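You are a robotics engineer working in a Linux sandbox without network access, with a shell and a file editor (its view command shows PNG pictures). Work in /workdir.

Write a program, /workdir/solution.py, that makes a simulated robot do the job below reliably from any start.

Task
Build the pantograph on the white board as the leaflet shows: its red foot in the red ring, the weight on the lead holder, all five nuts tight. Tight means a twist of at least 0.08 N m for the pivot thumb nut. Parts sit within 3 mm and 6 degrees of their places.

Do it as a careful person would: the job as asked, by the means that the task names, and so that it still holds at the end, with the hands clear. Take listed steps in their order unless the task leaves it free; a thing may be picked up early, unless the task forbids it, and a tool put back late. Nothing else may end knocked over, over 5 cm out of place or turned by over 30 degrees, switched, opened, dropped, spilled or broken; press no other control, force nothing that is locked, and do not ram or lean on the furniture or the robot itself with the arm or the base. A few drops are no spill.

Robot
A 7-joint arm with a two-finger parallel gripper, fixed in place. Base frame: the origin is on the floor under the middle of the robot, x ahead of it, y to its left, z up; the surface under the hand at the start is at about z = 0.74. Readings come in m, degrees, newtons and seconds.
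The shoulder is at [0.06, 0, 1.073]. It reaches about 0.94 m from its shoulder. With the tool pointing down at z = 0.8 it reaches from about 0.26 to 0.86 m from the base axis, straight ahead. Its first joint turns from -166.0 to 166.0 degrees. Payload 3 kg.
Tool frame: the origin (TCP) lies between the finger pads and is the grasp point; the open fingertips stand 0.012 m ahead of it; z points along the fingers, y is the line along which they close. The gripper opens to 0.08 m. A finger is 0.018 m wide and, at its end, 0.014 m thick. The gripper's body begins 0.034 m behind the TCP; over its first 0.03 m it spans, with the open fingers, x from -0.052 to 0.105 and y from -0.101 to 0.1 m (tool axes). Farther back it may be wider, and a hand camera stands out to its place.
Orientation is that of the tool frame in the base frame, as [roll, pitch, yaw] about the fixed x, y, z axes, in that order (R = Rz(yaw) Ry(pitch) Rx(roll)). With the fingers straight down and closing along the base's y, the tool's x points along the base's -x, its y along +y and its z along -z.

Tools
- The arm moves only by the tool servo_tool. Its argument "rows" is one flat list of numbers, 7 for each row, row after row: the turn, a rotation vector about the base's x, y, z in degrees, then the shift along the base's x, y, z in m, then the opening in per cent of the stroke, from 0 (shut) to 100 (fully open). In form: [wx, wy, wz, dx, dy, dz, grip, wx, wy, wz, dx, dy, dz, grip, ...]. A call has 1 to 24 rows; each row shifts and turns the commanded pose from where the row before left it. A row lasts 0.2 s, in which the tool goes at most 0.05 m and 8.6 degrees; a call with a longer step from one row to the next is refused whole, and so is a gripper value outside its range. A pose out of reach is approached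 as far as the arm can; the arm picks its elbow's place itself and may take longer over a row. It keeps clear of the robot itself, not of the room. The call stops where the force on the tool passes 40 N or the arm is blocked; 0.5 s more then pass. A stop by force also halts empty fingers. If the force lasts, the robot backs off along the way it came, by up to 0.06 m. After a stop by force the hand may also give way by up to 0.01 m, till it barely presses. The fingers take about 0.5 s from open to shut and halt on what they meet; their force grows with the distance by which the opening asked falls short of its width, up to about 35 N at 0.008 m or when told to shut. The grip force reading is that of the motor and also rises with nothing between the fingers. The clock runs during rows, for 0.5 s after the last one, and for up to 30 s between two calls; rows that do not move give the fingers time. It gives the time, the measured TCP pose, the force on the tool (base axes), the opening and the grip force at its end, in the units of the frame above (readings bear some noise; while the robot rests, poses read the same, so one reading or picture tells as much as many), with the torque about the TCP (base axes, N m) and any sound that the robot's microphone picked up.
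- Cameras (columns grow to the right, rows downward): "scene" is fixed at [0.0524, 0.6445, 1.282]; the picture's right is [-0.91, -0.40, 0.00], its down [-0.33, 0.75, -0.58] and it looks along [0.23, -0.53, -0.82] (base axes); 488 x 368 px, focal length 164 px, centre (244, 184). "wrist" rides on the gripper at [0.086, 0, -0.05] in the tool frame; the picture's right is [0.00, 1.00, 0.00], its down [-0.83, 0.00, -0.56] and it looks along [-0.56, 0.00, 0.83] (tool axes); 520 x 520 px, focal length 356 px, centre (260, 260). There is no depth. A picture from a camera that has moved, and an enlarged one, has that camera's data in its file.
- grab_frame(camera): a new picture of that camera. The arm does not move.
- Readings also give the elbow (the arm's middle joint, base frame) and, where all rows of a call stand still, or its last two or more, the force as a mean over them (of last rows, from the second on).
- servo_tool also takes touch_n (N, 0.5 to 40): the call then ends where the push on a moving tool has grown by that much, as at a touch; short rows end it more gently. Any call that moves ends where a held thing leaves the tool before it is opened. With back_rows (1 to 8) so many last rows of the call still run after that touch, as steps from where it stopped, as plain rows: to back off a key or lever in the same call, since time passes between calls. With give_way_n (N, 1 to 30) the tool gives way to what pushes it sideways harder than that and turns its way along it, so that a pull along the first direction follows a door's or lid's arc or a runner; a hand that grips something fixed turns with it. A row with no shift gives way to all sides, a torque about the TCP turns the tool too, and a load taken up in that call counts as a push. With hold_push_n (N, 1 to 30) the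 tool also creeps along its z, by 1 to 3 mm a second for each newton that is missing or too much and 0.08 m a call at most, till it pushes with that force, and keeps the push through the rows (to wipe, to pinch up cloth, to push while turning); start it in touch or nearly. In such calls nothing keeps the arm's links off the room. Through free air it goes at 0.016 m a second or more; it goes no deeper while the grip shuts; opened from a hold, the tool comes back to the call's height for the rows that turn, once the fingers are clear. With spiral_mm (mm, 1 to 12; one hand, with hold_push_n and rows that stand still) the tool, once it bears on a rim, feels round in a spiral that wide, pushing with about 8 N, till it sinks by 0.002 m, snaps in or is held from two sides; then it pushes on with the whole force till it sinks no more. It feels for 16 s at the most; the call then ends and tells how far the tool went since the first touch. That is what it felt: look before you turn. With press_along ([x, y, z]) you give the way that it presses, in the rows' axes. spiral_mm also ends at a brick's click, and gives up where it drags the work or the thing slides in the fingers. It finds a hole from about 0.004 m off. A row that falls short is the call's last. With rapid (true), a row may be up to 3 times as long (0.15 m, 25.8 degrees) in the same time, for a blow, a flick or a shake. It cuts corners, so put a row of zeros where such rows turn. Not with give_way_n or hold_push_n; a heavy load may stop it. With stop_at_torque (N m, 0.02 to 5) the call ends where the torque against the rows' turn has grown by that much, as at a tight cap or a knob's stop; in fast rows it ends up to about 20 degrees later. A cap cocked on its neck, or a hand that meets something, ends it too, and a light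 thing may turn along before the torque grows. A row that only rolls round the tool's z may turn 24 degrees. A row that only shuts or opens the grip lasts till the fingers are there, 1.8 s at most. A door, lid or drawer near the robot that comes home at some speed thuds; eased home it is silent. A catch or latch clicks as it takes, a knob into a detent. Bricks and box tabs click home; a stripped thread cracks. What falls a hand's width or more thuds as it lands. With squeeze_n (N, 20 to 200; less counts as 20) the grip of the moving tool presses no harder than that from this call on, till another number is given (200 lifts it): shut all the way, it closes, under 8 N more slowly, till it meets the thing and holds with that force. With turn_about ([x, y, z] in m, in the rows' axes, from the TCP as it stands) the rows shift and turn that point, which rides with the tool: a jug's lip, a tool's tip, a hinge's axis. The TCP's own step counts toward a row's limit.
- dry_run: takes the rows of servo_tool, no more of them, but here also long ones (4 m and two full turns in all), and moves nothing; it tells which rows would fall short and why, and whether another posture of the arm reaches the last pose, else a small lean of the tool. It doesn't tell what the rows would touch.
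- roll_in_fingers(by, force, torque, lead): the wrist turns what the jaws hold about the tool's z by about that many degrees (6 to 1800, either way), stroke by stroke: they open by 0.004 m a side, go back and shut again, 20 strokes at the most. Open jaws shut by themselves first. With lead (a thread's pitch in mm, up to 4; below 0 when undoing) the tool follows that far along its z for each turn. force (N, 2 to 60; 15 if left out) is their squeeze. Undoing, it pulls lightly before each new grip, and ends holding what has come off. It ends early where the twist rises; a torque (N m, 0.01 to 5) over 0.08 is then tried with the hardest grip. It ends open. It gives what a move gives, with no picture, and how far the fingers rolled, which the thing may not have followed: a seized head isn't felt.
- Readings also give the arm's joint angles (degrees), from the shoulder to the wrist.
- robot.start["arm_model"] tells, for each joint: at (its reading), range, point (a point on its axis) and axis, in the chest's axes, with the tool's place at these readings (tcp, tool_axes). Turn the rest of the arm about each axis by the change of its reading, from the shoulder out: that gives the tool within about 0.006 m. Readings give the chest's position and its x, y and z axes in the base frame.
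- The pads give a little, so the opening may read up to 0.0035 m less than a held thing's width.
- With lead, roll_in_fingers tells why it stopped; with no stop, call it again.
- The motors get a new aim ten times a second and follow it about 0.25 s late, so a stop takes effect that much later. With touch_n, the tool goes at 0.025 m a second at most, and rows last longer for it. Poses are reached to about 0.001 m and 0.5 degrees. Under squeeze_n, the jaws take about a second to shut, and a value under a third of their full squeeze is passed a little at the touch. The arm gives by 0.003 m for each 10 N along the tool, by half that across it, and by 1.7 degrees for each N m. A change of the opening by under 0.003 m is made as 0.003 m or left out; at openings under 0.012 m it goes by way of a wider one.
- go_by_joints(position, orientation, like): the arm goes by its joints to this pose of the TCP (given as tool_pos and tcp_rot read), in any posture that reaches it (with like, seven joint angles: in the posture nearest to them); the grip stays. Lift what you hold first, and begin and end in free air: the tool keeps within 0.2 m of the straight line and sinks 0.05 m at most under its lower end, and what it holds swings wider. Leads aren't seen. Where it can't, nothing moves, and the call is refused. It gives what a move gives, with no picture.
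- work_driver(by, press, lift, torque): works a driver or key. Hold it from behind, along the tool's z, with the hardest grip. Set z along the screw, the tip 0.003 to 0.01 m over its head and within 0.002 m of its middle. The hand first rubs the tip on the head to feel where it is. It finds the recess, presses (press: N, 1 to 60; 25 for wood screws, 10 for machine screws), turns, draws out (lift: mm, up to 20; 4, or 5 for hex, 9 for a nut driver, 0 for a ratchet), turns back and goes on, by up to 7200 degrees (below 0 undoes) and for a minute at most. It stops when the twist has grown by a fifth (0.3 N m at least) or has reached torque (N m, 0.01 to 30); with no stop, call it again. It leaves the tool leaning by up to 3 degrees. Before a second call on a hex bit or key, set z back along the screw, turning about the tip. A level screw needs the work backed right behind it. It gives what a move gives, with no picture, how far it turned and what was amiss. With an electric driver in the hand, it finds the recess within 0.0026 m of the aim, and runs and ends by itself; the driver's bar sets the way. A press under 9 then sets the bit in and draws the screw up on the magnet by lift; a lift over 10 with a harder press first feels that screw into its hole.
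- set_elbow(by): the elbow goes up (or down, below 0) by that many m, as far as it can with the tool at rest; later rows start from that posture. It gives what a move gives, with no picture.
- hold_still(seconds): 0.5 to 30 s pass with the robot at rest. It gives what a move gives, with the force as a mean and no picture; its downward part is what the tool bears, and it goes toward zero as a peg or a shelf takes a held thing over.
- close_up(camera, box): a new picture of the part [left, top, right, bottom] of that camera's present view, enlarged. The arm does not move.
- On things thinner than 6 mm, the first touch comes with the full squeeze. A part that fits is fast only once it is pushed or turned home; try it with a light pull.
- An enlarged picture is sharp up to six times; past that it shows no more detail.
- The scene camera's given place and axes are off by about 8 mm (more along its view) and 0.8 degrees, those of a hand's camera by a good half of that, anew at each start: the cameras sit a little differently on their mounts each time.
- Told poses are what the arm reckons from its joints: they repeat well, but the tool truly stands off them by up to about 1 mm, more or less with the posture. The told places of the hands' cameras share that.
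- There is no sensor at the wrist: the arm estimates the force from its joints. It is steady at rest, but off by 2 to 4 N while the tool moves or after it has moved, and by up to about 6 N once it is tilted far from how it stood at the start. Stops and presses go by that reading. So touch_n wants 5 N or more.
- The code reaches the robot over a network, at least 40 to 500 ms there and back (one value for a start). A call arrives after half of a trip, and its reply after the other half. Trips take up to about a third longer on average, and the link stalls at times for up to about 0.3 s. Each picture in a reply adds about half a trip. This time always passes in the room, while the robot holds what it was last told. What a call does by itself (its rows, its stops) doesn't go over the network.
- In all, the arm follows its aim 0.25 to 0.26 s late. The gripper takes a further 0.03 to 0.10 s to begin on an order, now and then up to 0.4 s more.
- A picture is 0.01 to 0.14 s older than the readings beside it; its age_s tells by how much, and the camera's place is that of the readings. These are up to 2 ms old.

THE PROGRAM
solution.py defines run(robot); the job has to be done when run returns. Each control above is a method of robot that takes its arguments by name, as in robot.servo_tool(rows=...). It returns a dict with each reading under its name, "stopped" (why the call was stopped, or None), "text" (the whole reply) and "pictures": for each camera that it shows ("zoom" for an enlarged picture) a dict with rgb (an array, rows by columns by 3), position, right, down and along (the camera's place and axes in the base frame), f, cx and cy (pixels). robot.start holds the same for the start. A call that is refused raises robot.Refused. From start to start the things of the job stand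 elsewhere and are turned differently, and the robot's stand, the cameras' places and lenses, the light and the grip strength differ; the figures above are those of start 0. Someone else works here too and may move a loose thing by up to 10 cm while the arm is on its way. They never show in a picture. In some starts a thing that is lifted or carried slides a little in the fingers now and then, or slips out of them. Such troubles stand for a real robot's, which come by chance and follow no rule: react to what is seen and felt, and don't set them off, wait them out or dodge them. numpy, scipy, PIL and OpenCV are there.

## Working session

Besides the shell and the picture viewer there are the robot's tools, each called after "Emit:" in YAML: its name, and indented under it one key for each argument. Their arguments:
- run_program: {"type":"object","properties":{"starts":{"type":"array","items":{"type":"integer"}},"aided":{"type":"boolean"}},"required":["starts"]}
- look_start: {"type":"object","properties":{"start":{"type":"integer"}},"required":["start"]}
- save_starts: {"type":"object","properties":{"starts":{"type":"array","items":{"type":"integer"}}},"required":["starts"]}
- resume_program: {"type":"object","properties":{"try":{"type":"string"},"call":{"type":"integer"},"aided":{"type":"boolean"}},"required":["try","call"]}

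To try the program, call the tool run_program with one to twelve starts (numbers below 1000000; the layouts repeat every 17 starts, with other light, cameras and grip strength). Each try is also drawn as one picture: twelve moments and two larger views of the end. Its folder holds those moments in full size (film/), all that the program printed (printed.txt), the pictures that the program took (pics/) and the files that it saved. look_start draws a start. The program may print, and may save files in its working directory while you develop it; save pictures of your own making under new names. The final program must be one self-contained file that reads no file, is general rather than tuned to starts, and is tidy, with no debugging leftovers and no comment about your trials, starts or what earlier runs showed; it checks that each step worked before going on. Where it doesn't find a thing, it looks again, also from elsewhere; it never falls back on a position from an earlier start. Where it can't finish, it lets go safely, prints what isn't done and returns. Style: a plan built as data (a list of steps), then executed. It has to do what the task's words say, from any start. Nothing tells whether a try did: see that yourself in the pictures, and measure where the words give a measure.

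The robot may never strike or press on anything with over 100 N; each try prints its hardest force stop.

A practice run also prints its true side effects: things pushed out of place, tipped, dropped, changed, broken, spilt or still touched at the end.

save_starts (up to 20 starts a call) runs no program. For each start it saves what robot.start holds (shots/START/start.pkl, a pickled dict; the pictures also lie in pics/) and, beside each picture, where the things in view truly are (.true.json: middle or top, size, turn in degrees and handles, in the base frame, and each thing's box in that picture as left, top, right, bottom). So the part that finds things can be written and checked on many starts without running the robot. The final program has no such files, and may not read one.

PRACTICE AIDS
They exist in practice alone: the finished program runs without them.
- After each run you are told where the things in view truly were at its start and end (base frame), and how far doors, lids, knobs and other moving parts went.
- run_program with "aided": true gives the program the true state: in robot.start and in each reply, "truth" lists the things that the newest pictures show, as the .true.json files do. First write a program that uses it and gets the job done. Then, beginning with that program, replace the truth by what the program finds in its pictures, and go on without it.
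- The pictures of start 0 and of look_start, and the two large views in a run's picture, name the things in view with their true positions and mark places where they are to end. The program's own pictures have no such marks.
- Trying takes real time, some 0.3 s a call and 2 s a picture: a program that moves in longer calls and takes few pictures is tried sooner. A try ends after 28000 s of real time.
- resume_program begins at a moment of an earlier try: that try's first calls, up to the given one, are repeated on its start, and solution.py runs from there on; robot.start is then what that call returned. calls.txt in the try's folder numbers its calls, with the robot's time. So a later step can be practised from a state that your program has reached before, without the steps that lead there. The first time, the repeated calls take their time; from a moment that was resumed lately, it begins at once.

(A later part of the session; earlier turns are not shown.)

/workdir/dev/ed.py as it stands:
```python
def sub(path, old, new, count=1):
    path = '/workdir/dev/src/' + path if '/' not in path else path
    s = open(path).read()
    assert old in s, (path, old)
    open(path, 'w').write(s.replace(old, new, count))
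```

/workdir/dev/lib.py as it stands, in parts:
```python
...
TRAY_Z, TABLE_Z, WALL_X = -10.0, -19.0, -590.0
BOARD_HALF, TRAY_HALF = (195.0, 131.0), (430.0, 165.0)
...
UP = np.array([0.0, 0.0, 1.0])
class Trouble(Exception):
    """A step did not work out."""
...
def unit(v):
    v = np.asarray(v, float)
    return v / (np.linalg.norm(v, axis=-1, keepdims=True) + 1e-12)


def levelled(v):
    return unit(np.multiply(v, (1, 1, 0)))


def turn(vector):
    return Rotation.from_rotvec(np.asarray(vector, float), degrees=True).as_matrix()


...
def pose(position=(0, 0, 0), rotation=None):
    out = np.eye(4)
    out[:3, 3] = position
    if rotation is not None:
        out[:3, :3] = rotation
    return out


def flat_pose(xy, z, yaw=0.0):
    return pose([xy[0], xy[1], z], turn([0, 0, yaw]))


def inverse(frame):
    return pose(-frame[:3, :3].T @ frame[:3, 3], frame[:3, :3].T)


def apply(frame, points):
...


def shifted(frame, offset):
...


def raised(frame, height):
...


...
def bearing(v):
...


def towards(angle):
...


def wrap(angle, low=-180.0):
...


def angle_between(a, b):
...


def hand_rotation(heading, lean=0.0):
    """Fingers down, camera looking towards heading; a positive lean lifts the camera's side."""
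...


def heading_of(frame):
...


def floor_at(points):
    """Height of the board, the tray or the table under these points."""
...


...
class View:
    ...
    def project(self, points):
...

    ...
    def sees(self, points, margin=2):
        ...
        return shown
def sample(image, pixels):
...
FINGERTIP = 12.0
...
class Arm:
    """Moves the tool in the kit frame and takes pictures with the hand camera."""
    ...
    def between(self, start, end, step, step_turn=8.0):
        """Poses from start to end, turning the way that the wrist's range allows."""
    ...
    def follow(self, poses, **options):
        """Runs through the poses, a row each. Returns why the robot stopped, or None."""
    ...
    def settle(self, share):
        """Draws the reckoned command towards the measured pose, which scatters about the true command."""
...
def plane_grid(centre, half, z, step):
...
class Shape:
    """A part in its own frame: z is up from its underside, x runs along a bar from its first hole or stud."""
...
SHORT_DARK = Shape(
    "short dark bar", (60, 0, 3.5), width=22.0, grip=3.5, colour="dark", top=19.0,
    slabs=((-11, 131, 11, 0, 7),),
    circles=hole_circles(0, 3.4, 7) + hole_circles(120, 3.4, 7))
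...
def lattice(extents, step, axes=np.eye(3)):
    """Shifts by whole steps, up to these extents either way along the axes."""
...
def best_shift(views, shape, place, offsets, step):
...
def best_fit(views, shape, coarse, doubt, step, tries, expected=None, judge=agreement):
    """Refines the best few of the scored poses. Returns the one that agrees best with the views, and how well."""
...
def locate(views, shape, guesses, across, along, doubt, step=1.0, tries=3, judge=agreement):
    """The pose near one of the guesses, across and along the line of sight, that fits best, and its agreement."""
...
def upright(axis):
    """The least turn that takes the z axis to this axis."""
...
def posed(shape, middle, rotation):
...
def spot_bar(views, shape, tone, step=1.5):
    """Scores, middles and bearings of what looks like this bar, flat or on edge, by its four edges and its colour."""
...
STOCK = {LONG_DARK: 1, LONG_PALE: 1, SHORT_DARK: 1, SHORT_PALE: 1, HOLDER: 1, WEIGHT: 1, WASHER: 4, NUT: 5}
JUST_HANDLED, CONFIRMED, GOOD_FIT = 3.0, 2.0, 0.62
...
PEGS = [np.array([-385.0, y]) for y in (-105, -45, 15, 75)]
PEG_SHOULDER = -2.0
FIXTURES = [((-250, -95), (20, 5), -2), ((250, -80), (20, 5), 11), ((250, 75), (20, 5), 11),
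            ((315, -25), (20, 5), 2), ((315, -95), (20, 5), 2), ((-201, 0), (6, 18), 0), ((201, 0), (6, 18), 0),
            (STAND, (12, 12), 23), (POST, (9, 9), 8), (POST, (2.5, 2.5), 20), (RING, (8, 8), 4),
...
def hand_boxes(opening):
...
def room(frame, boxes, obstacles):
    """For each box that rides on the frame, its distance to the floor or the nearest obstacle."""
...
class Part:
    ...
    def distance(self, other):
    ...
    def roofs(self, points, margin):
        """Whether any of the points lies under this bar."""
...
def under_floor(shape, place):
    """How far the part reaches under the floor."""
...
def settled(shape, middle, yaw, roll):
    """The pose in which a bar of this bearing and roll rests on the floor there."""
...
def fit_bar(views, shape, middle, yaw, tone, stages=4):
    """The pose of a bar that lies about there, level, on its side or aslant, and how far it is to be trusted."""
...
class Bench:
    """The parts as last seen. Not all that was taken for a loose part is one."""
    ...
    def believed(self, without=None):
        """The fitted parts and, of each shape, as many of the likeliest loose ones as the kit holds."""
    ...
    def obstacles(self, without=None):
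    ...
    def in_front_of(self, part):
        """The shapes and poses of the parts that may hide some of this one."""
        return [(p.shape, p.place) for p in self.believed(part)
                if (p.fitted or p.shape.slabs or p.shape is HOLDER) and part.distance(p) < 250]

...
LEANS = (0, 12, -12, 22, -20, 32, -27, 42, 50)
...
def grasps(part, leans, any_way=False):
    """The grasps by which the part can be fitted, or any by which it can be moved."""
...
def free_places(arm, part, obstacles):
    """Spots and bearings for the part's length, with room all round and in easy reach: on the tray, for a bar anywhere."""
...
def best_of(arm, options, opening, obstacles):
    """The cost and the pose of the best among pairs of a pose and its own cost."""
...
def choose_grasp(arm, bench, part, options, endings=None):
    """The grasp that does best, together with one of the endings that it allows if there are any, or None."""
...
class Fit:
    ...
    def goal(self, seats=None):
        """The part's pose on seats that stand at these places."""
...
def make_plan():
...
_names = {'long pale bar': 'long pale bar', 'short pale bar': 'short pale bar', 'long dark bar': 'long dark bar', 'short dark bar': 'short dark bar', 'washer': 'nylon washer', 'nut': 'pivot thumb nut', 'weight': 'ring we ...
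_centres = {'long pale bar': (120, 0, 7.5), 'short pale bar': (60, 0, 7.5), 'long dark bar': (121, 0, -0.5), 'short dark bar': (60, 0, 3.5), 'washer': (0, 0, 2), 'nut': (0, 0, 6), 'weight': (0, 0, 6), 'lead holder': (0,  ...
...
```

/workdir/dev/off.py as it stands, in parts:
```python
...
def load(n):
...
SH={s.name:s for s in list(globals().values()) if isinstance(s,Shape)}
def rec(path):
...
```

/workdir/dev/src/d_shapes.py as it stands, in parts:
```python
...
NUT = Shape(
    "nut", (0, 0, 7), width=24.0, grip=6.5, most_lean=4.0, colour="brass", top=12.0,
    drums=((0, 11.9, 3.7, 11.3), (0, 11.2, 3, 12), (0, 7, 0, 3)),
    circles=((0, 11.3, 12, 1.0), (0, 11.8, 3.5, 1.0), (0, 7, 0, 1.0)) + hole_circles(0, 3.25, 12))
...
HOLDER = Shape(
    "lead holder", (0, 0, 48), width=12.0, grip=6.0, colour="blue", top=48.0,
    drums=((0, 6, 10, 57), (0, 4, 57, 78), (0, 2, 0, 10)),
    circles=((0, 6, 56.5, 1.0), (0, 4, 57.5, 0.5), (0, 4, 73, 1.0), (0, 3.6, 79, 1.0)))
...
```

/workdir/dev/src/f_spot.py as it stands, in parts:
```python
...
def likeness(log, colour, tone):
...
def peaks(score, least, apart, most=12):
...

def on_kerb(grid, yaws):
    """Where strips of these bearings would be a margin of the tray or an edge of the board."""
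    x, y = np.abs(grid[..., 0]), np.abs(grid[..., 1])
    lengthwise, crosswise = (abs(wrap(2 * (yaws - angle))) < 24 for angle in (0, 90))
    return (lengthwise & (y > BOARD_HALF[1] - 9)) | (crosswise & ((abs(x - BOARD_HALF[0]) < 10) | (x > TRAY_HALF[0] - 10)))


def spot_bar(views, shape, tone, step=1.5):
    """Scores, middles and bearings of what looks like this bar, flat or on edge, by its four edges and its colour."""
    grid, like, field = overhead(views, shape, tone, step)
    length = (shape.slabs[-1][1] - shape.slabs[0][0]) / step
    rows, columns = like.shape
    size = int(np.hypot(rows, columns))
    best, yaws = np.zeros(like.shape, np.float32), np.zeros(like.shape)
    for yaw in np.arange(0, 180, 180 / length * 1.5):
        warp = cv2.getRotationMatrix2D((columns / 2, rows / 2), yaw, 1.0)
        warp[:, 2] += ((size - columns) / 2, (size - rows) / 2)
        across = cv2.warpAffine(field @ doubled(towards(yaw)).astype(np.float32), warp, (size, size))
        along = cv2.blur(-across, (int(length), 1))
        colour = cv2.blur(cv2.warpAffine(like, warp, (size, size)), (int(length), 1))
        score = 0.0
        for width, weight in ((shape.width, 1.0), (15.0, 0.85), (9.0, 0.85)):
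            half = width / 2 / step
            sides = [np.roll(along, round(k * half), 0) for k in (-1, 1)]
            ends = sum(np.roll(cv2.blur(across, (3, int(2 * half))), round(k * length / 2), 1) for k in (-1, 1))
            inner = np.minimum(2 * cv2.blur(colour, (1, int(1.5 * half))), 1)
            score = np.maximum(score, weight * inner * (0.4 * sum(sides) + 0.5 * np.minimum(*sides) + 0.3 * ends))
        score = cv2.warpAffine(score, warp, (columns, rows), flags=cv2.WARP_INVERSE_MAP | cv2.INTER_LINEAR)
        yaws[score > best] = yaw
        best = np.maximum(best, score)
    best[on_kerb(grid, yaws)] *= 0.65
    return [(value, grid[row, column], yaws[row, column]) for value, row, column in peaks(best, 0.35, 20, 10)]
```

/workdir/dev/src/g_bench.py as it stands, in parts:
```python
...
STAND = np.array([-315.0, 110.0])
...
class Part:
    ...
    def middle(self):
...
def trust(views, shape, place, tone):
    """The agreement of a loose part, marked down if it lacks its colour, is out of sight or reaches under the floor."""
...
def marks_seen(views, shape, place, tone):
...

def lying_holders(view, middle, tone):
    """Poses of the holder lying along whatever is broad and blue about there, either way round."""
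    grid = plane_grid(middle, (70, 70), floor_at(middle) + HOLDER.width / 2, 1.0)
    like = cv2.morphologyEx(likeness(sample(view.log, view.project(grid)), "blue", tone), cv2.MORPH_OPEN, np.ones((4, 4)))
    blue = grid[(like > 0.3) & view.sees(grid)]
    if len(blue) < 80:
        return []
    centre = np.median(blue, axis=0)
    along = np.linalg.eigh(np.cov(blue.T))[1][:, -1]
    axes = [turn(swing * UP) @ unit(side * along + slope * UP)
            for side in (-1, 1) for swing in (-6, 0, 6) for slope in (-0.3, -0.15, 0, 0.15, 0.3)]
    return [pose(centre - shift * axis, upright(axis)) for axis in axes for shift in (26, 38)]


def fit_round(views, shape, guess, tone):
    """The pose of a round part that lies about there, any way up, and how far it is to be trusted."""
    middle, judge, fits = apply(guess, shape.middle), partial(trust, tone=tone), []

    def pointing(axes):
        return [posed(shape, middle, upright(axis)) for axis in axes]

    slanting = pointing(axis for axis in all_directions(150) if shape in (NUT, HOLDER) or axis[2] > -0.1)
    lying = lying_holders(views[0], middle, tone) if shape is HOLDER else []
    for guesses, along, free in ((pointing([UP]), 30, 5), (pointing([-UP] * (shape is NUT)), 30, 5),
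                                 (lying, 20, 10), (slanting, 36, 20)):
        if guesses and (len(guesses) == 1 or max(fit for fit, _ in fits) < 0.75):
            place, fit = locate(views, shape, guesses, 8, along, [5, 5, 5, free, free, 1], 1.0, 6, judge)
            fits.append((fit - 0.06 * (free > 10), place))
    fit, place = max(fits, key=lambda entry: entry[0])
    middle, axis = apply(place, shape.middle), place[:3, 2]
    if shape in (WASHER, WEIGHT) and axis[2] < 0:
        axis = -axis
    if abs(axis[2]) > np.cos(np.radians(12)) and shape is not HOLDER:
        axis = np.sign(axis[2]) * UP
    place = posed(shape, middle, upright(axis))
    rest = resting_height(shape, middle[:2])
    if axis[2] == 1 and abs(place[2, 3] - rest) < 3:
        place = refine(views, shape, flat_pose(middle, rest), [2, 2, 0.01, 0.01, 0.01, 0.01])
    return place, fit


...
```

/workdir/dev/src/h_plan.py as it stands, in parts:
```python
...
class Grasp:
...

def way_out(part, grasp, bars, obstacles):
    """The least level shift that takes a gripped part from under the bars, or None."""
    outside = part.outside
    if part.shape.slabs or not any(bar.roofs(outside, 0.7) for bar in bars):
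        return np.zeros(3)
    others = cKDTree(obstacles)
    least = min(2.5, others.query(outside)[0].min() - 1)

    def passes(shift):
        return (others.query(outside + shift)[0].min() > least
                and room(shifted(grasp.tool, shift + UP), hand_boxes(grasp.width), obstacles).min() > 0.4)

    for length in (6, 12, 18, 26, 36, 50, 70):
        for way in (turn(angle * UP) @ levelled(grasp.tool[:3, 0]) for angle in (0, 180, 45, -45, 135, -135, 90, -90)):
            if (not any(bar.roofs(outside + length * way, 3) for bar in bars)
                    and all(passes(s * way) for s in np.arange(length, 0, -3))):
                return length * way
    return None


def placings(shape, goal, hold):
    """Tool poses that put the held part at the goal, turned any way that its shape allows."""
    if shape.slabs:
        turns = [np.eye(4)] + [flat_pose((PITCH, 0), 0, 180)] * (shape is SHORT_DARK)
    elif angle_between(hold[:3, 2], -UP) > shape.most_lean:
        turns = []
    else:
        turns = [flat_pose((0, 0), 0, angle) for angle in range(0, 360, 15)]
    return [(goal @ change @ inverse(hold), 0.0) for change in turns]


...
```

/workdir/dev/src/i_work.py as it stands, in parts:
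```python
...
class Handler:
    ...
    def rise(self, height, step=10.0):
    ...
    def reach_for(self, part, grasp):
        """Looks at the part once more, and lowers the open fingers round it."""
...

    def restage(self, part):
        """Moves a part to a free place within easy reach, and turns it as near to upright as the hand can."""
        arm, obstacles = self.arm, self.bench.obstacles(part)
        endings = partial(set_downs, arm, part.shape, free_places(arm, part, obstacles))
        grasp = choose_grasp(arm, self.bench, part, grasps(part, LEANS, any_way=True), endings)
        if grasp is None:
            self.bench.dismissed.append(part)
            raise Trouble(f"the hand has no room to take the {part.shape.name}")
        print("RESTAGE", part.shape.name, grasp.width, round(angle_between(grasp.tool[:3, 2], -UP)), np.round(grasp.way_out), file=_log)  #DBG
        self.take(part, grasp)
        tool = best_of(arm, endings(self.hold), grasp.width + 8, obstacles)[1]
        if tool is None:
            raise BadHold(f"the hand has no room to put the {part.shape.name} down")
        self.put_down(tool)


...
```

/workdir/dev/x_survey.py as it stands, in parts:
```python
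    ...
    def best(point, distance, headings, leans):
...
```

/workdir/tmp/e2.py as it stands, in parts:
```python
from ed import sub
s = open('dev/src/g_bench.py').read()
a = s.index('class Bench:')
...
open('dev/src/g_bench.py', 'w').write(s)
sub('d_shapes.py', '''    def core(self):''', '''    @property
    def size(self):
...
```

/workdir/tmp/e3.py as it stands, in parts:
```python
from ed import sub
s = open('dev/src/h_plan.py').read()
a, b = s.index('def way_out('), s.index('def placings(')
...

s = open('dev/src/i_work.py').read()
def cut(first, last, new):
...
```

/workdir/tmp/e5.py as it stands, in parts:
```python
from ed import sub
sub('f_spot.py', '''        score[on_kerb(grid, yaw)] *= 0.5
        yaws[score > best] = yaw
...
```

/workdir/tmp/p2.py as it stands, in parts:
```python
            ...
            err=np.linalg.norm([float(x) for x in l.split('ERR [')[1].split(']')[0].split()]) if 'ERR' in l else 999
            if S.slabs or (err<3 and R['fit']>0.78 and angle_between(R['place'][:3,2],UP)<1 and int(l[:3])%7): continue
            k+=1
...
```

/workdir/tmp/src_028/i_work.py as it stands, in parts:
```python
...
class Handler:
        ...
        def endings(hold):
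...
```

View /workdir/tmp/v.png

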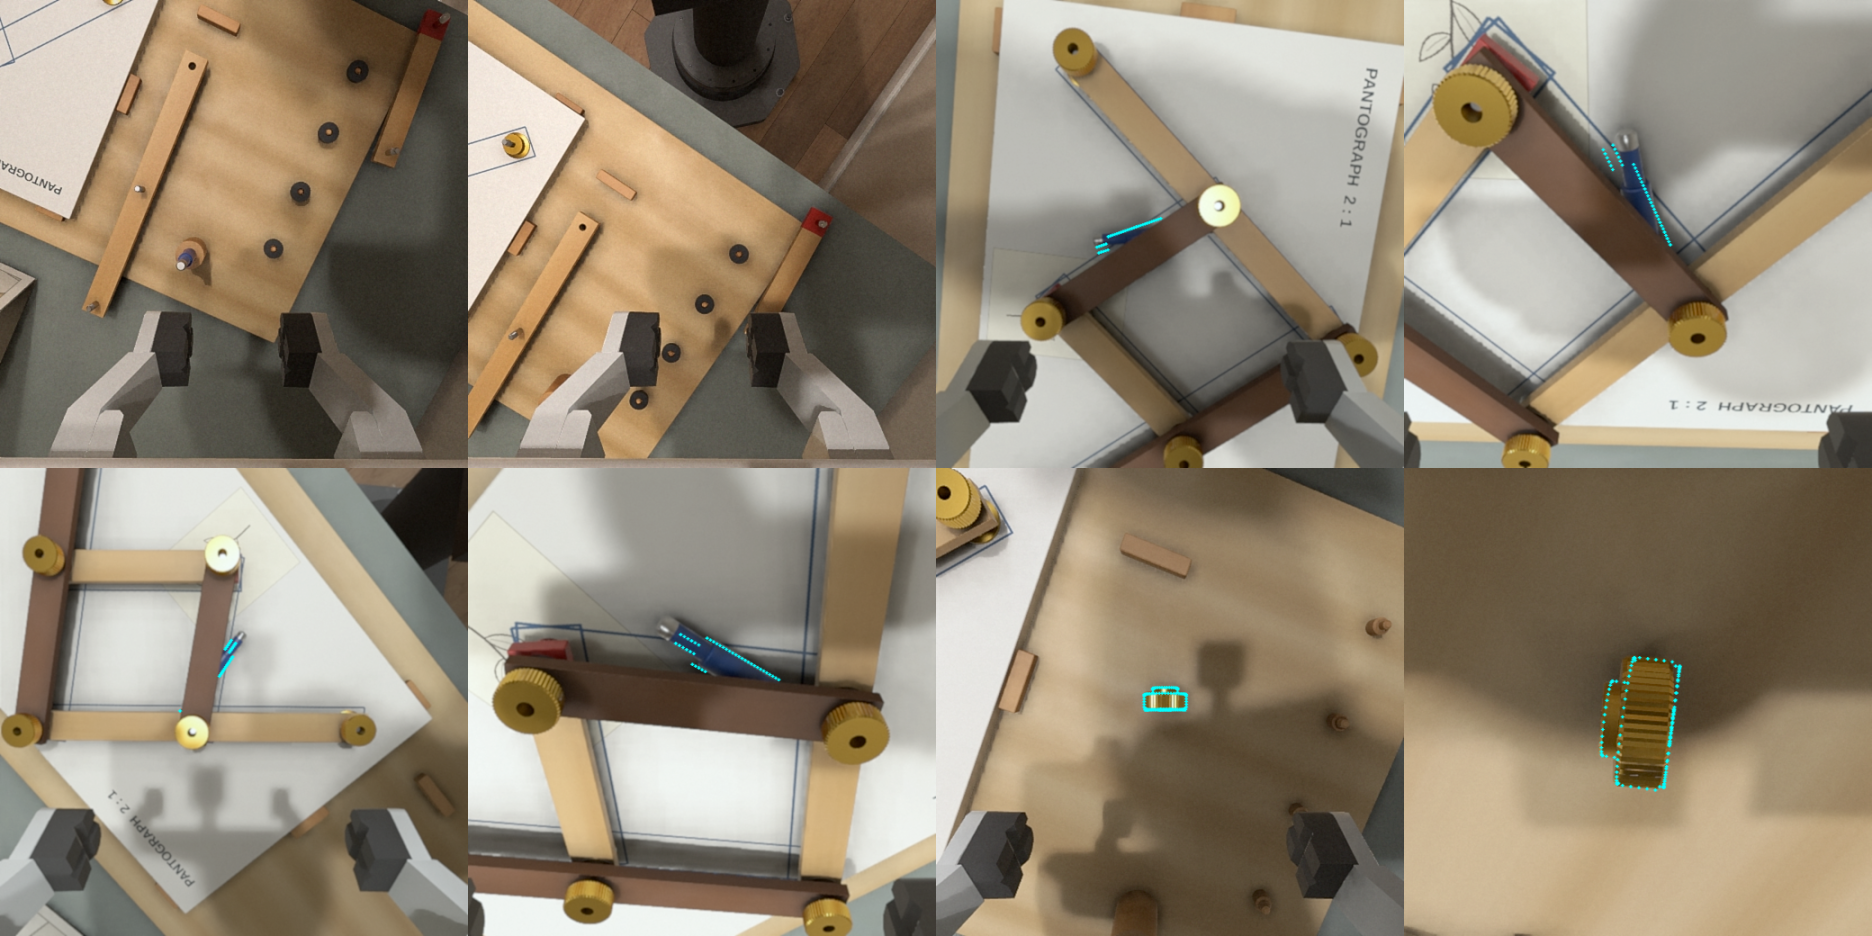

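```bash
cd /workdir && cat > tmp/e6.py <<'EOF'
from ed import sub
sub('f_spot.py', '''    best[on_kerb(grid, yaws)] *= 0.65
    return [(value, grid[row, column], yaws[row, column]) for value, row, column in peaks(best, 0.35, 20, 10)]''',
'''    spots = [(value, grid[row, column], yaws[row, column]) for value, row, column in peaks(best, 0.35, 20, 16)]
    return sorted(((value * (0.65 if on_kerb(middle, yaw) else 1), middle, yaw) for value, middle, yaw in spots),
                  key=lambda spot: -spot[0])''')
sub('f_spot.py', '''def on_kerb(grid, yaws):
    """Where strips of these bearings would be a margin of the tray or an edge of the board."""
    x, y = np.abs(grid[..., 0]), np.abs(grid[..., 1])
    lengthwise, crosswise = (abs(wrap(2 * (yaws - angle))) < 24 for angle in (0, 90))
    return (lengthwise & (y > BOARD_HALF[1] - 9)) | (crosswise & ((abs(x - BOARD_HALF[0]) < 10) | (x > TRAY_HALF[0] - 10)))''',
'''def on_kerb(middle, yaw):
    """Whether a strip that lies so would be a margin of the tray or an edge of the board."""
    x, y = np.abs(middle[:2])
    if abs(wrap(2 * yaw)) < 24:
        return y > BOARD_HALF[1] - 9
    return abs(wrap(2 * yaw)) > 156 and (abs(x - BOARD_HALF[0]) < 10 or x > TRAY_HALF[0] - 10)''')
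sub('d_shapes.py', 'colour="blue", top=48.0,', 'colour="blue", top=48.0, marks=((0, 1.5, 76, "grey"),),')
s = open('dev/src/g_bench.py').read()
a, b = s.index('def lying_holders('), s.index('def fit_round(')
s = s[:a] + '''def fit_lying_holder(views, middle, tone):
    """Fits of the holder along whatever is broad and blue about there: flat on the floor, and propped up."""
    grid = plane_grid(middle, (70, 70), floor_at(middle) + HOLDER.width / 2, 1.0)
    likes = [likeness(sample(view.log, view.project(grid)), "blue", tone) * view.sees(grid) for view in views]
    blue = max((grid[cv2.morphologyEx(like, cv2.MORPH_OPEN, np.ones((4, 4))) > 0.3] for like in likes), key=len)
    if len(blue) < 80:
        return []
    centre, along = np.median(blue, axis=0), np.linalg.eigh(np.cov(blue.T))[1][:, -1]

    def guesses(swings, slopes):
        for side in (-1, 1):
            low, high = np.percentile((blue - centre) @ along * side, (2, 98))
            for axis in (turn(swing * UP) @ unit(side * along + slope * UP) for swing in swings for slope in slopes):
                yield from (pose(centre + shift * axis, upright(axis)) for shift in (low - 10, high - 72))

    def judge(views, shape, place):
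        return 0.9 * trust(views, shape, place, tone) + 0.3 * marks_seen(views, shape, place, tone)

    flat = [best_shift(views, HOLDER, guess, lattice((5, 5, 0), 1.0), 1.0) for guess in guesses(range(-12, 13, 3), (0,))]
    place, fit = best_fit(views, HOLDER, flat, [0.7, 0.7, 2, 1.5, 1.5, 1], 1.0, 12, judge=judge)
    propped = locate(views, HOLDER, list(guesses((-6, 0, 6), (-0.3, -0.15, 0.15, 0.3))), 8, 20, [5, 5, 5, 10, 10, 1],
                     1.0, 6, judge)
    return [(fit, place), (propped[1] - 0.08, propped[0])]


''' + s[b:]
old = s[s.index('    lying = lying_holders('):s.index('        if guesses and (len(guesses)')]
s = s.replace(old, '''    for guesses, along, free in ((pointing([UP]), 30, 5), (pointing([-UP] * (shape is NUT)), 30, 5), (slanting, 36, 20)):
''')
s = s.replace('''    middle, judge, fits = apply(guess, shape.middle), partial(trust, tone=tone), []
''', '''    middle, judge = apply(guess, shape.middle), partial(trust, tone=tone)
    fits = fit_lying_holder(views, middle, tone) if shape is HOLDER and np.linalg.norm(middle[:2] - STAND) > 10 else []
''')
open('dev/src/g_bench.py', 'w').write(s)
EOF
PYTHONPATH=dev python3 tmp/e6.py && python3 dev/build.py --lib && sed -i 's/if S.slabs or (err<3/if (len(sys.argv)>2 and S.name!=sys.argv[2]) or S.slabs or (err<3/' tmp/p2.py && (timeout 560 python3 tmp/p2.py 0 "lead holder" > tmp/o1.txt 2>&1 & python3 tmp/s2.py | head -9; timeout 560 python3 tmp/p2.py 1 "lead holder" > tmp/o2.txt 2>&1; wait); cat tmp/o1.txt tmp/o2.txt | awk '$8>0.4 || $6<15' | sort | cut -c1-120
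```

```text
[('long pale bar', array([-248.,   76.,    6.]), 91, 0), ('short pale bar', array([-438., -112.,   -3.]), 96, 2)]
[('long dark bar', array([250.,   1.,  15.]), np.float64(0.88)), ('long pale bar', array([-249.,   76.,    2.]), np.float64(0.75)), ('short dark bar', array([315., -59.,   5.]), np.float64(0.9))]
1.28 [-250.  138.    5.] 91 True
1.2 [-247.   14.    5.] 91 True
0.95 [-248.   84.    5.] 91 True
0.89 [-248.   52.    5.] 91 True
0.88 [-247.  -18.    5.] 91 True
0.81 [-434. -110.    5.] 97 False
    0.7108546059362911 0.7108546059362911 [-438. -111.   -5.] [-0. -0.  1.]
55 158 lead_holder old 0.67 1 new 0.67 1.4 tilt 0 0 [-316.  111.   31.]
56 159 lead_holder old 0.70 2 new 0.69 2.0 tilt 1 0 [-315.  110.   31.]
57 149 lead_holder old 0.67 0 new 0.66 0.5 tilt 0 0 [-316.  110.   31.]
60 148 lead_holder old 0.56 1 new 0.54 1.1 tilt 0 0 [-315.  109.   30.]
60 154 lead_holder old 0.34 20 new 0.41 2.1 tilt 89 90 [-53. -19.   6.]
60 155 lead_holder old 0.59 2 new 0.75 2.8 tilt 89 90 [-53. -15.   6.]
60 156 lead_holder old 0.25 7 new 0.68 1.6 tilt 90 90 [-53. -18.   6.]
60 158 lead_holder old 0.30 60 new 0.47 3.8 tilt 90 90 [-54. -14.   6.]
60 160 lead_holder old 0.31 9 new 0.71 3.8 tilt 90 90 [-54. -14.   6.]
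60 172 lead_holder old 0.28 6 new 0.70 3.1 tilt 90 90 [-53. -14.   6.]
60 174 lead_holder old 0.43 5 new 0.71 2.0 tilt 89 90 [-53. -18.   6.]
60 178 lead_holder old 0.61 10 new 0.52 0.8 tilt 89 90 [-54. -17.   6.]
60 179 lead_holder old 0.31 2 new 0.67 2.1 tilt 90 90 [-52. -18.   6.]
60 181 lead_holder old 0.43 41 new 0.72 3.1 tilt 90 90 [-53. -14.   6.]
60 183 lead_holder old 0.37 5 new 0.71 3.8 tilt 90 90 [-53. -13.   6.]
60 187 lead_holder old 0.36 14 new 0.50 3.1 tilt 90 90 [-56. -15.   6.]
60 188 lead_holder old 0.37 2 new 0.67 1.2 tilt 89 90 [-53. -18.   6.]
60 190 lead_holder old 0.33 4 new 0.67 1.2 tilt 90 90 [-54. -18.   6.]
60 201 lead_holder old 0.27 10 new 0.66 2.1 tilt 89 90 [-52. -18.   6.]
60 203 lead_holder old 0.45 6 new 0.71 1.9 tilt 90 90 [-53. -18.   6.]
60 207 lead_holder old 0.30 11 new 0.65 2.2 tilt 90 90 [-53. -18.   6.]
60 211 lead_holder old 0.34 11 new 0.67 4.7 tilt 90 90 [-53. -13.   6.]
```

```bash
cd /workdir && cat > tmp/e7.py <<'EOF'
from ed import sub
sub('g_bench.py', '''PEG_SHOULDER = -2.0
''', '''PEG_SHOULDER = -2.0
STAND_BODY = Shape("stand", (0, 0, 6), drums=((0, 12.5, TRAY_Z, 23),))
''')
sub('g_bench.py', '''        """The shapes and poses of the parts that may hide some of this one."""
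        return [(p.shape, p.place) for p in self.believed(part)
                if (p.fitted or p.shape.slabs or p.shape is HOLDER) and part.distance(p) < 250]''',
'''        """The shapes and poses of what may hide some of this part."""
        things = [p for p in self.believed(part) if p.fitted or p.shape.slabs or p.shape is HOLDER]
        return [(p.shape, p.place) for p in things + [Part(STAND_BODY, flat_pose(STAND, 0))] if part.distance(p) < 250]''')
EOF
PYTHONPATH=dev python3 tmp/e7.py && python3 dev/build.py --lib; grep -v '^   #' runs/027_start58/trace.txt | grep -B1 'no room to take' | grep inspect | cut -c1-120 | head -5;  grep -v '^   #' runs/027_start66/trace.txt | grep -B1 'no room to take' | grep inspect | cut -c1-120 | head -3
cat > tmp/g1.py <<'EOF'
import sys,time; sys.path.insert(0,'/workdir/dev')
from off import *
import lib
np.set_printoptions(suppress=True, precision=1, linewidth=200)
lean=lambda T: np.degrees(np.arctan2(T[2,0],-T[2,2]))
def setup(st,R):
    class Rb: start=pickle.load(open(f'shots/{st}/start.pkl','rb'))
    arm=Arm(Rb); arm.kit=R['kit']; b=Bench(); b.tone=R['tone']; S=R['S']
    b.parts=[Part(s,p,1.0,True) for s,p in R['V'][0].blockers if s is not S or STOCK[s]>1]
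    inv={v:k for k,v in lib._names.items()}
    for t in R['truth']:
        if t['name'] in inv:
            s=SH[inv[t['name']]]; c=apply(inverse(R['kit']),1000*np.array(t['centre'])); rot=turn((t.get('yaw',0)-bearing(R['kit'][:3,0]))*UP)
            q=Part(s,pose(c-rot@np.array(lib._centres[s.name],float),rot))
            if not (s is S and q.distance(Part(S,R['place']))<30) and not any(p.shape is s and (s.slabs or p.distance(q)<15) for p in b.parts) and not (s is S and STOCK[s]==1): b.parts.append(q)
    return arm,b
def plan(arm,b,part,step=None):
    S=part.shape
    for it in range(3):
        t=time.time(); obst=b.obstacles(part)
        if step:
            g=choose_grasp(arm,b,part,grasps(part,LEANS if S is not NUT else (0,)*(part.tilt<5)),partial(placings,S,raised(step.goal(),step.drop)))
            if g: print('   direct: lean %.0f way %s %.1fs'%(lean(g.tool),g.way_out,time.time()-t)); return True
        places=free_places(arm,part,obst); endings=partial(set_downs,arm,S,places)
        g=choose_grasp(arm,b,part,grasps(part,LEANS,True),endings)
        if g is None: print('   none %.1fs'%(time.time()-t)); return False
        hold=inverse(g.tool)@part.place
        c,tool=best_of(arm,endings(hold),g.width+8,obst); pl=tool@hold
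        print('   take lean %.0f w %d open %d way %s -> %s yaw %.0f put lean %.0f tilt %.0f low %.1f  %.1fs'%(lean(g.tool),g.width,g.opening,g.way_out,apply(pl,S.middle),bearing(pl[:3,0]),lean(tool),angle_between(pl[:3,2],UP),-under_floor(S,pl),time.time()-t))
        tilt=angle_between(pl[:3,2],UP); m=apply(pl,S.middle)
        if S.slabs:
            roll=np.degrees(np.arctan2(pl[2,1],pl[2,2]))
            roll=0 if tilt<(75 if S is SHORT_DARK else 36) else np.sign(roll)*90
            part=Part(S,settled(S,m,bearing(pl[:3,0]),roll))
        elif S is HOLDER: part=Part(S,pl)
        elif tilt<60: part=Part(S,flat_pose(m,floor_at(m)))
        else: part=Part(S,posed(S,np.r_[m[:2],TRAY_Z+11.5],upright(levelled(pl[:3,2]))))
    return False
if __name__=='__main__':
  for a in sys.argv[1:]:
    st,n=a.split('/'); R=rec(f'runs/027_start{st}/r{n}.pkl'); S=R['S']; arm,b=setup(st,R); V=R['V']
    if S.slabs:
        sp=spot_bar(V[:1],S,R['tone']); place=fit_bar(V,S,sp[0][1]-3.5*UP,sp[0][2],R['tone'])[0]
    else: place=fit_round(V,S,R['place'],R['tone'])[0]
    part=Part(S,place); print(a,S.name,part.middle,round(part.tilt),len(b.parts))
    plan(arm,b,part,[s for s in make_plan() if getattr(s,'shape',0) is S][-1])
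EOF
python3 tmp/g1.py 51/004 54/004 60/156 60/172 57/101 61/104
```

```text
018 inspect washer fit 0.80 at [-171.9  -54.3   -0. ] yaw 0.00 tilt 0.0 ERR [ 0.2  0.2 -0.5] tilt 0
042 inspect washer fit 0.84 at [-172.   -54.1   -0. ] yaw 0.00 tilt 0.0 ERR [ 0.1  0.4 -0.5] tilt 0
154 inspect nut fit 0.74 at [32.2 46.4  0. ] yaw -0.00 tilt 0.0 ERR [ 0.6  0.2 -0.5] tilt 0 turn -53.0
156 inspect nut fit 0.55 at [-86.9   3.9   3.2] yaw 0.00 tilt 0.0 ERR [ -9.6 -10.8 -23.3] tilt 0 turn 169.0
174 inspect nut fit 0.91 at [31.7 46.6 -0. ] yaw 0.00 tilt 0.0 ERR [ 0.2 -0.  -0.5] tilt 0 turn -53.0
053 inspect washer fit 0.54 at [78.6  6.1  8.2] yaw 10.53 tilt 46.4 ERR [-0.7 -9.1 -6.9] tilt 0
51/004 long pale bar [-119.2   23.8   10.8] 90 6
   take lean -27 w 6 open 26 way [0. 0. 0.] -> [ 0.  30.  13.1] yaw 180 put lean 54 tilt 9 low 0.3  3.1s
   direct: lean 0 way [0. 0. 0.] 0.2s
54/004 long pale bar [-88.  -58.1  11.4] 91 8
   take lean 50 w 6 open 26 way [0. 0. 0.] -> [ 0.  15.  12.2] yaw -0 put lean -38 tilt 3 low 0.3  3.6s
   direct: lean 0 way [0. 0. 0.] 0.2s
60/156 lead holder [-51.4 -26.1   5.7] 91 14
   none 0.5s
60/172 lead holder [-54.7  -6.3   6. ] 90 14
   none 0.5s
57/101 nut [-283.8  -20.7    2. ] 83 8
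   take lean 32 w 24 open 37 way [0. 0. 0.] -> [-285.   -5.    2.] yaw -19 put lean -22 tilt 29 low 2.5  10.4s
   direct: lean 0 way [0. 0. 0.] 0.5s
61/104 nut [ 373.8 -176.1   -7.5] 91 8
   take lean -27 w 24 open 37 way [0. 0. 0.] -> [-295.   -15.    -1.2] yaw 95 put lean 50 tilt 14 low 0.3  6.9s
   direct: lean 0 way [0. 0. 0.] 0.5s
```

```bash
cd /workdir && cat > tmp/e8.py <<'EOF'
from ed import sub
s = open('dev/src/h_plan.py').read()
a, b = s.index('def way_out('), s.index('def placings(')
s = s[:a] + '''def slides(part, grasp, obstacles):
    """The level shifts along which the part and the closed hand pass all obstacles."""
    outside, others = part.outside, cKDTree(obstacles)
    least = min(2.5, others.query(outside)[0].min() - 1)
    for angle in range(0, 360, 30):
        for shift in np.outer(np.arange(3, 73, 3), towards(heading_of(grasp.tool) + angle)):
            if (others.query(outside + shift)[0].min() < least
                    or room(shifted(grasp.tool, shift + UP), hand_boxes(grasp.width), obstacles).min() < 0.4):
                break
            yield shift


def way_out(part, grasp, bars, obstacles):
    """The least level shift that takes a gripped part from under the bars, or None."""
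    outside = part.outside
    if part.shape.slabs or not any(bar.roofs(outside, 0.7) for bar in bars):
        return np.zeros(3)
    return min((shift for shift in slides(part, grasp, obstacles) if not any(bar.roofs(outside + shift, 3) for bar in bars)),
               key=np.linalg.norm, default=None)


def rake(arm, part, obstacles):
    """How the closed fingertips could press on a round part and draw it into the open, or None."""
    outside, others = part.outside, cKDTree(obstacles[obstacles[:, 2] > part.outside[:, 2].min() + 1, :2])
    freest = outside[others.query(outside[:, :2])[0].argmax()] - part.middle
    options = []
    for share in np.linspace(0, 1, 9):
        point = part.middle + share * (freest + 6 * levelled(freest))
        point[2] = outside[np.linalg.norm((outside - point)[:, :2], axis=1) < 9, 2].max() + FINGERTIP
        options += [(pose(point, hand_rotation(heading)), share) for heading in range(0, 360, 10)]
    cost, tool = best_of(arm, options, 0.0, obstacles)
    if tool is None:
        return None
    grasp = Grasp(tool, 0.0, 0.0, cost)
    grasp.way_out = max(slides(part, grasp, obstacles), default=None, key=lambda shift: (
        min(others.query((part.middle + freest / 2 + shift)[:2])[0], 35) - 0.2 * np.linalg.norm(shift)))
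    return None if grasp.way_out is None else grasp


''' + s[b:]
open('dev/src/h_plan.py', 'w').write(s)
sub('i_work.py', '''    def restage(self, part):''', '''    def draw_out(self, part):
        """Presses the closed fingertips on a part that they cannot get round, and draws it into the open."""
        arm = self.arm
        grasp = None if part.shape.slabs else rake(arm, part, self.bench.obstacles(part))
        if grasp is None:
            self.bench.dismissed.append(part)
            raise Trouble(f"the hand has no room to take the {part.shape.name}")
        print("RAKE", part.shape.name, grasp.tool[:3, 3].round(), np.round(grasp.way_out), file=_log)  #DBG
        self.reach_for(part, grasp)
        arm.follow([arm.aim] * 4 + arm.between(arm.aim, shifted(arm.aim, grasp.way_out), 4.0), hold_push_n=6)
        arm.settle(1.0)
        self.rise(45)
        part.place, part.score = shifted(part.place, grasp.way_out), JUST_HANDLED

    def restage(self, part):''')
sub('i_work.py', '''        if grasp is None:
            self.bench.dismissed.append(part)
            raise Trouble(f"the hand has no room to take the {part.shape.name}")
        print("RESTAGE"''', '''        if grasp is None:
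            return self.draw_out(part)
        print("RESTAGE"''')
sub('/workdir/tmp/g1.py', "print('   none %.1fs'%(time.time()-t)); return False", '''
            g=None if S.slabs else rake(arm,part,obst); print('   rake',g and (g.tool[:3,3],round(heading_of(g.tool)),g.way_out,room(g.tool,hand_boxes(0),obst).min().round(1)),'%.1fs'%(time.time()-t))
            if not g: return False
            part=Part(S,shifted(part.place,g.way_out)); continue''')
EOF
PYTHONPATH=dev python3 tmp/e8.py && python3 dev/build.py --lib; python3 tmp/g1.py 60/156 60/172 58/018 58/154 58/174
```

```text
60/156 lead holder [-51.4 -26.1   5.7] 91 14
   rake (array([-49.6, -62.3,  21.4]), -140, array([-23. , -19.3,   0. ]), np.float64(8.5)) 1.9s
   take lean 0 w 8 open 18 way [  2.2 -11.8   0. ] -> [-295.    -5.    -3.7] yaw -30 put lean 1 tilt 90 low 0.3  1.2s
   direct: lean 42 way [0. 0. 0.] 1.5s
60/172 lead holder [-54.7  -6.3   6. ] 90 14
   rake (array([-47.6, -59.8,  20.1]), -140, array([-25.3, -21.2,   0. ]), np.float64(5.4)) 1.8s
   take lean -12 w 12 open 19 way [  3.1 -17.7   0. ] -> [-295.    -5.    -3.7] yaw 150 put lean -12 tilt 90 low 0.3  1.0s
   direct: lean 42 way [0. 0. 0.] 1.5s
58/018 washer [-171.9  -54.3    2. ] 0 10
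   direct: lean -0 way [0. 0. 0.] 0.1s
58/154 nut [32.2 46.4  7. ] 0 13
   rake (array([21.9, 37.7, 24. ]), -140, array([-18.4, -15.4,   0. ]), np.float64(8.0)) 3.2s
   direct: lean 0 way [0. 0. 0.] 0.2s
58/174 nut [31.7 46.6  7. ] 0 13
   rake (array([21.4, 38. , 24. ]), -140, array([-18.4, -15.4,   0. ]), np.float64(7.9)) 3.3s
   direct: lean 0 way [0. 0. 0.] 0.2s
```

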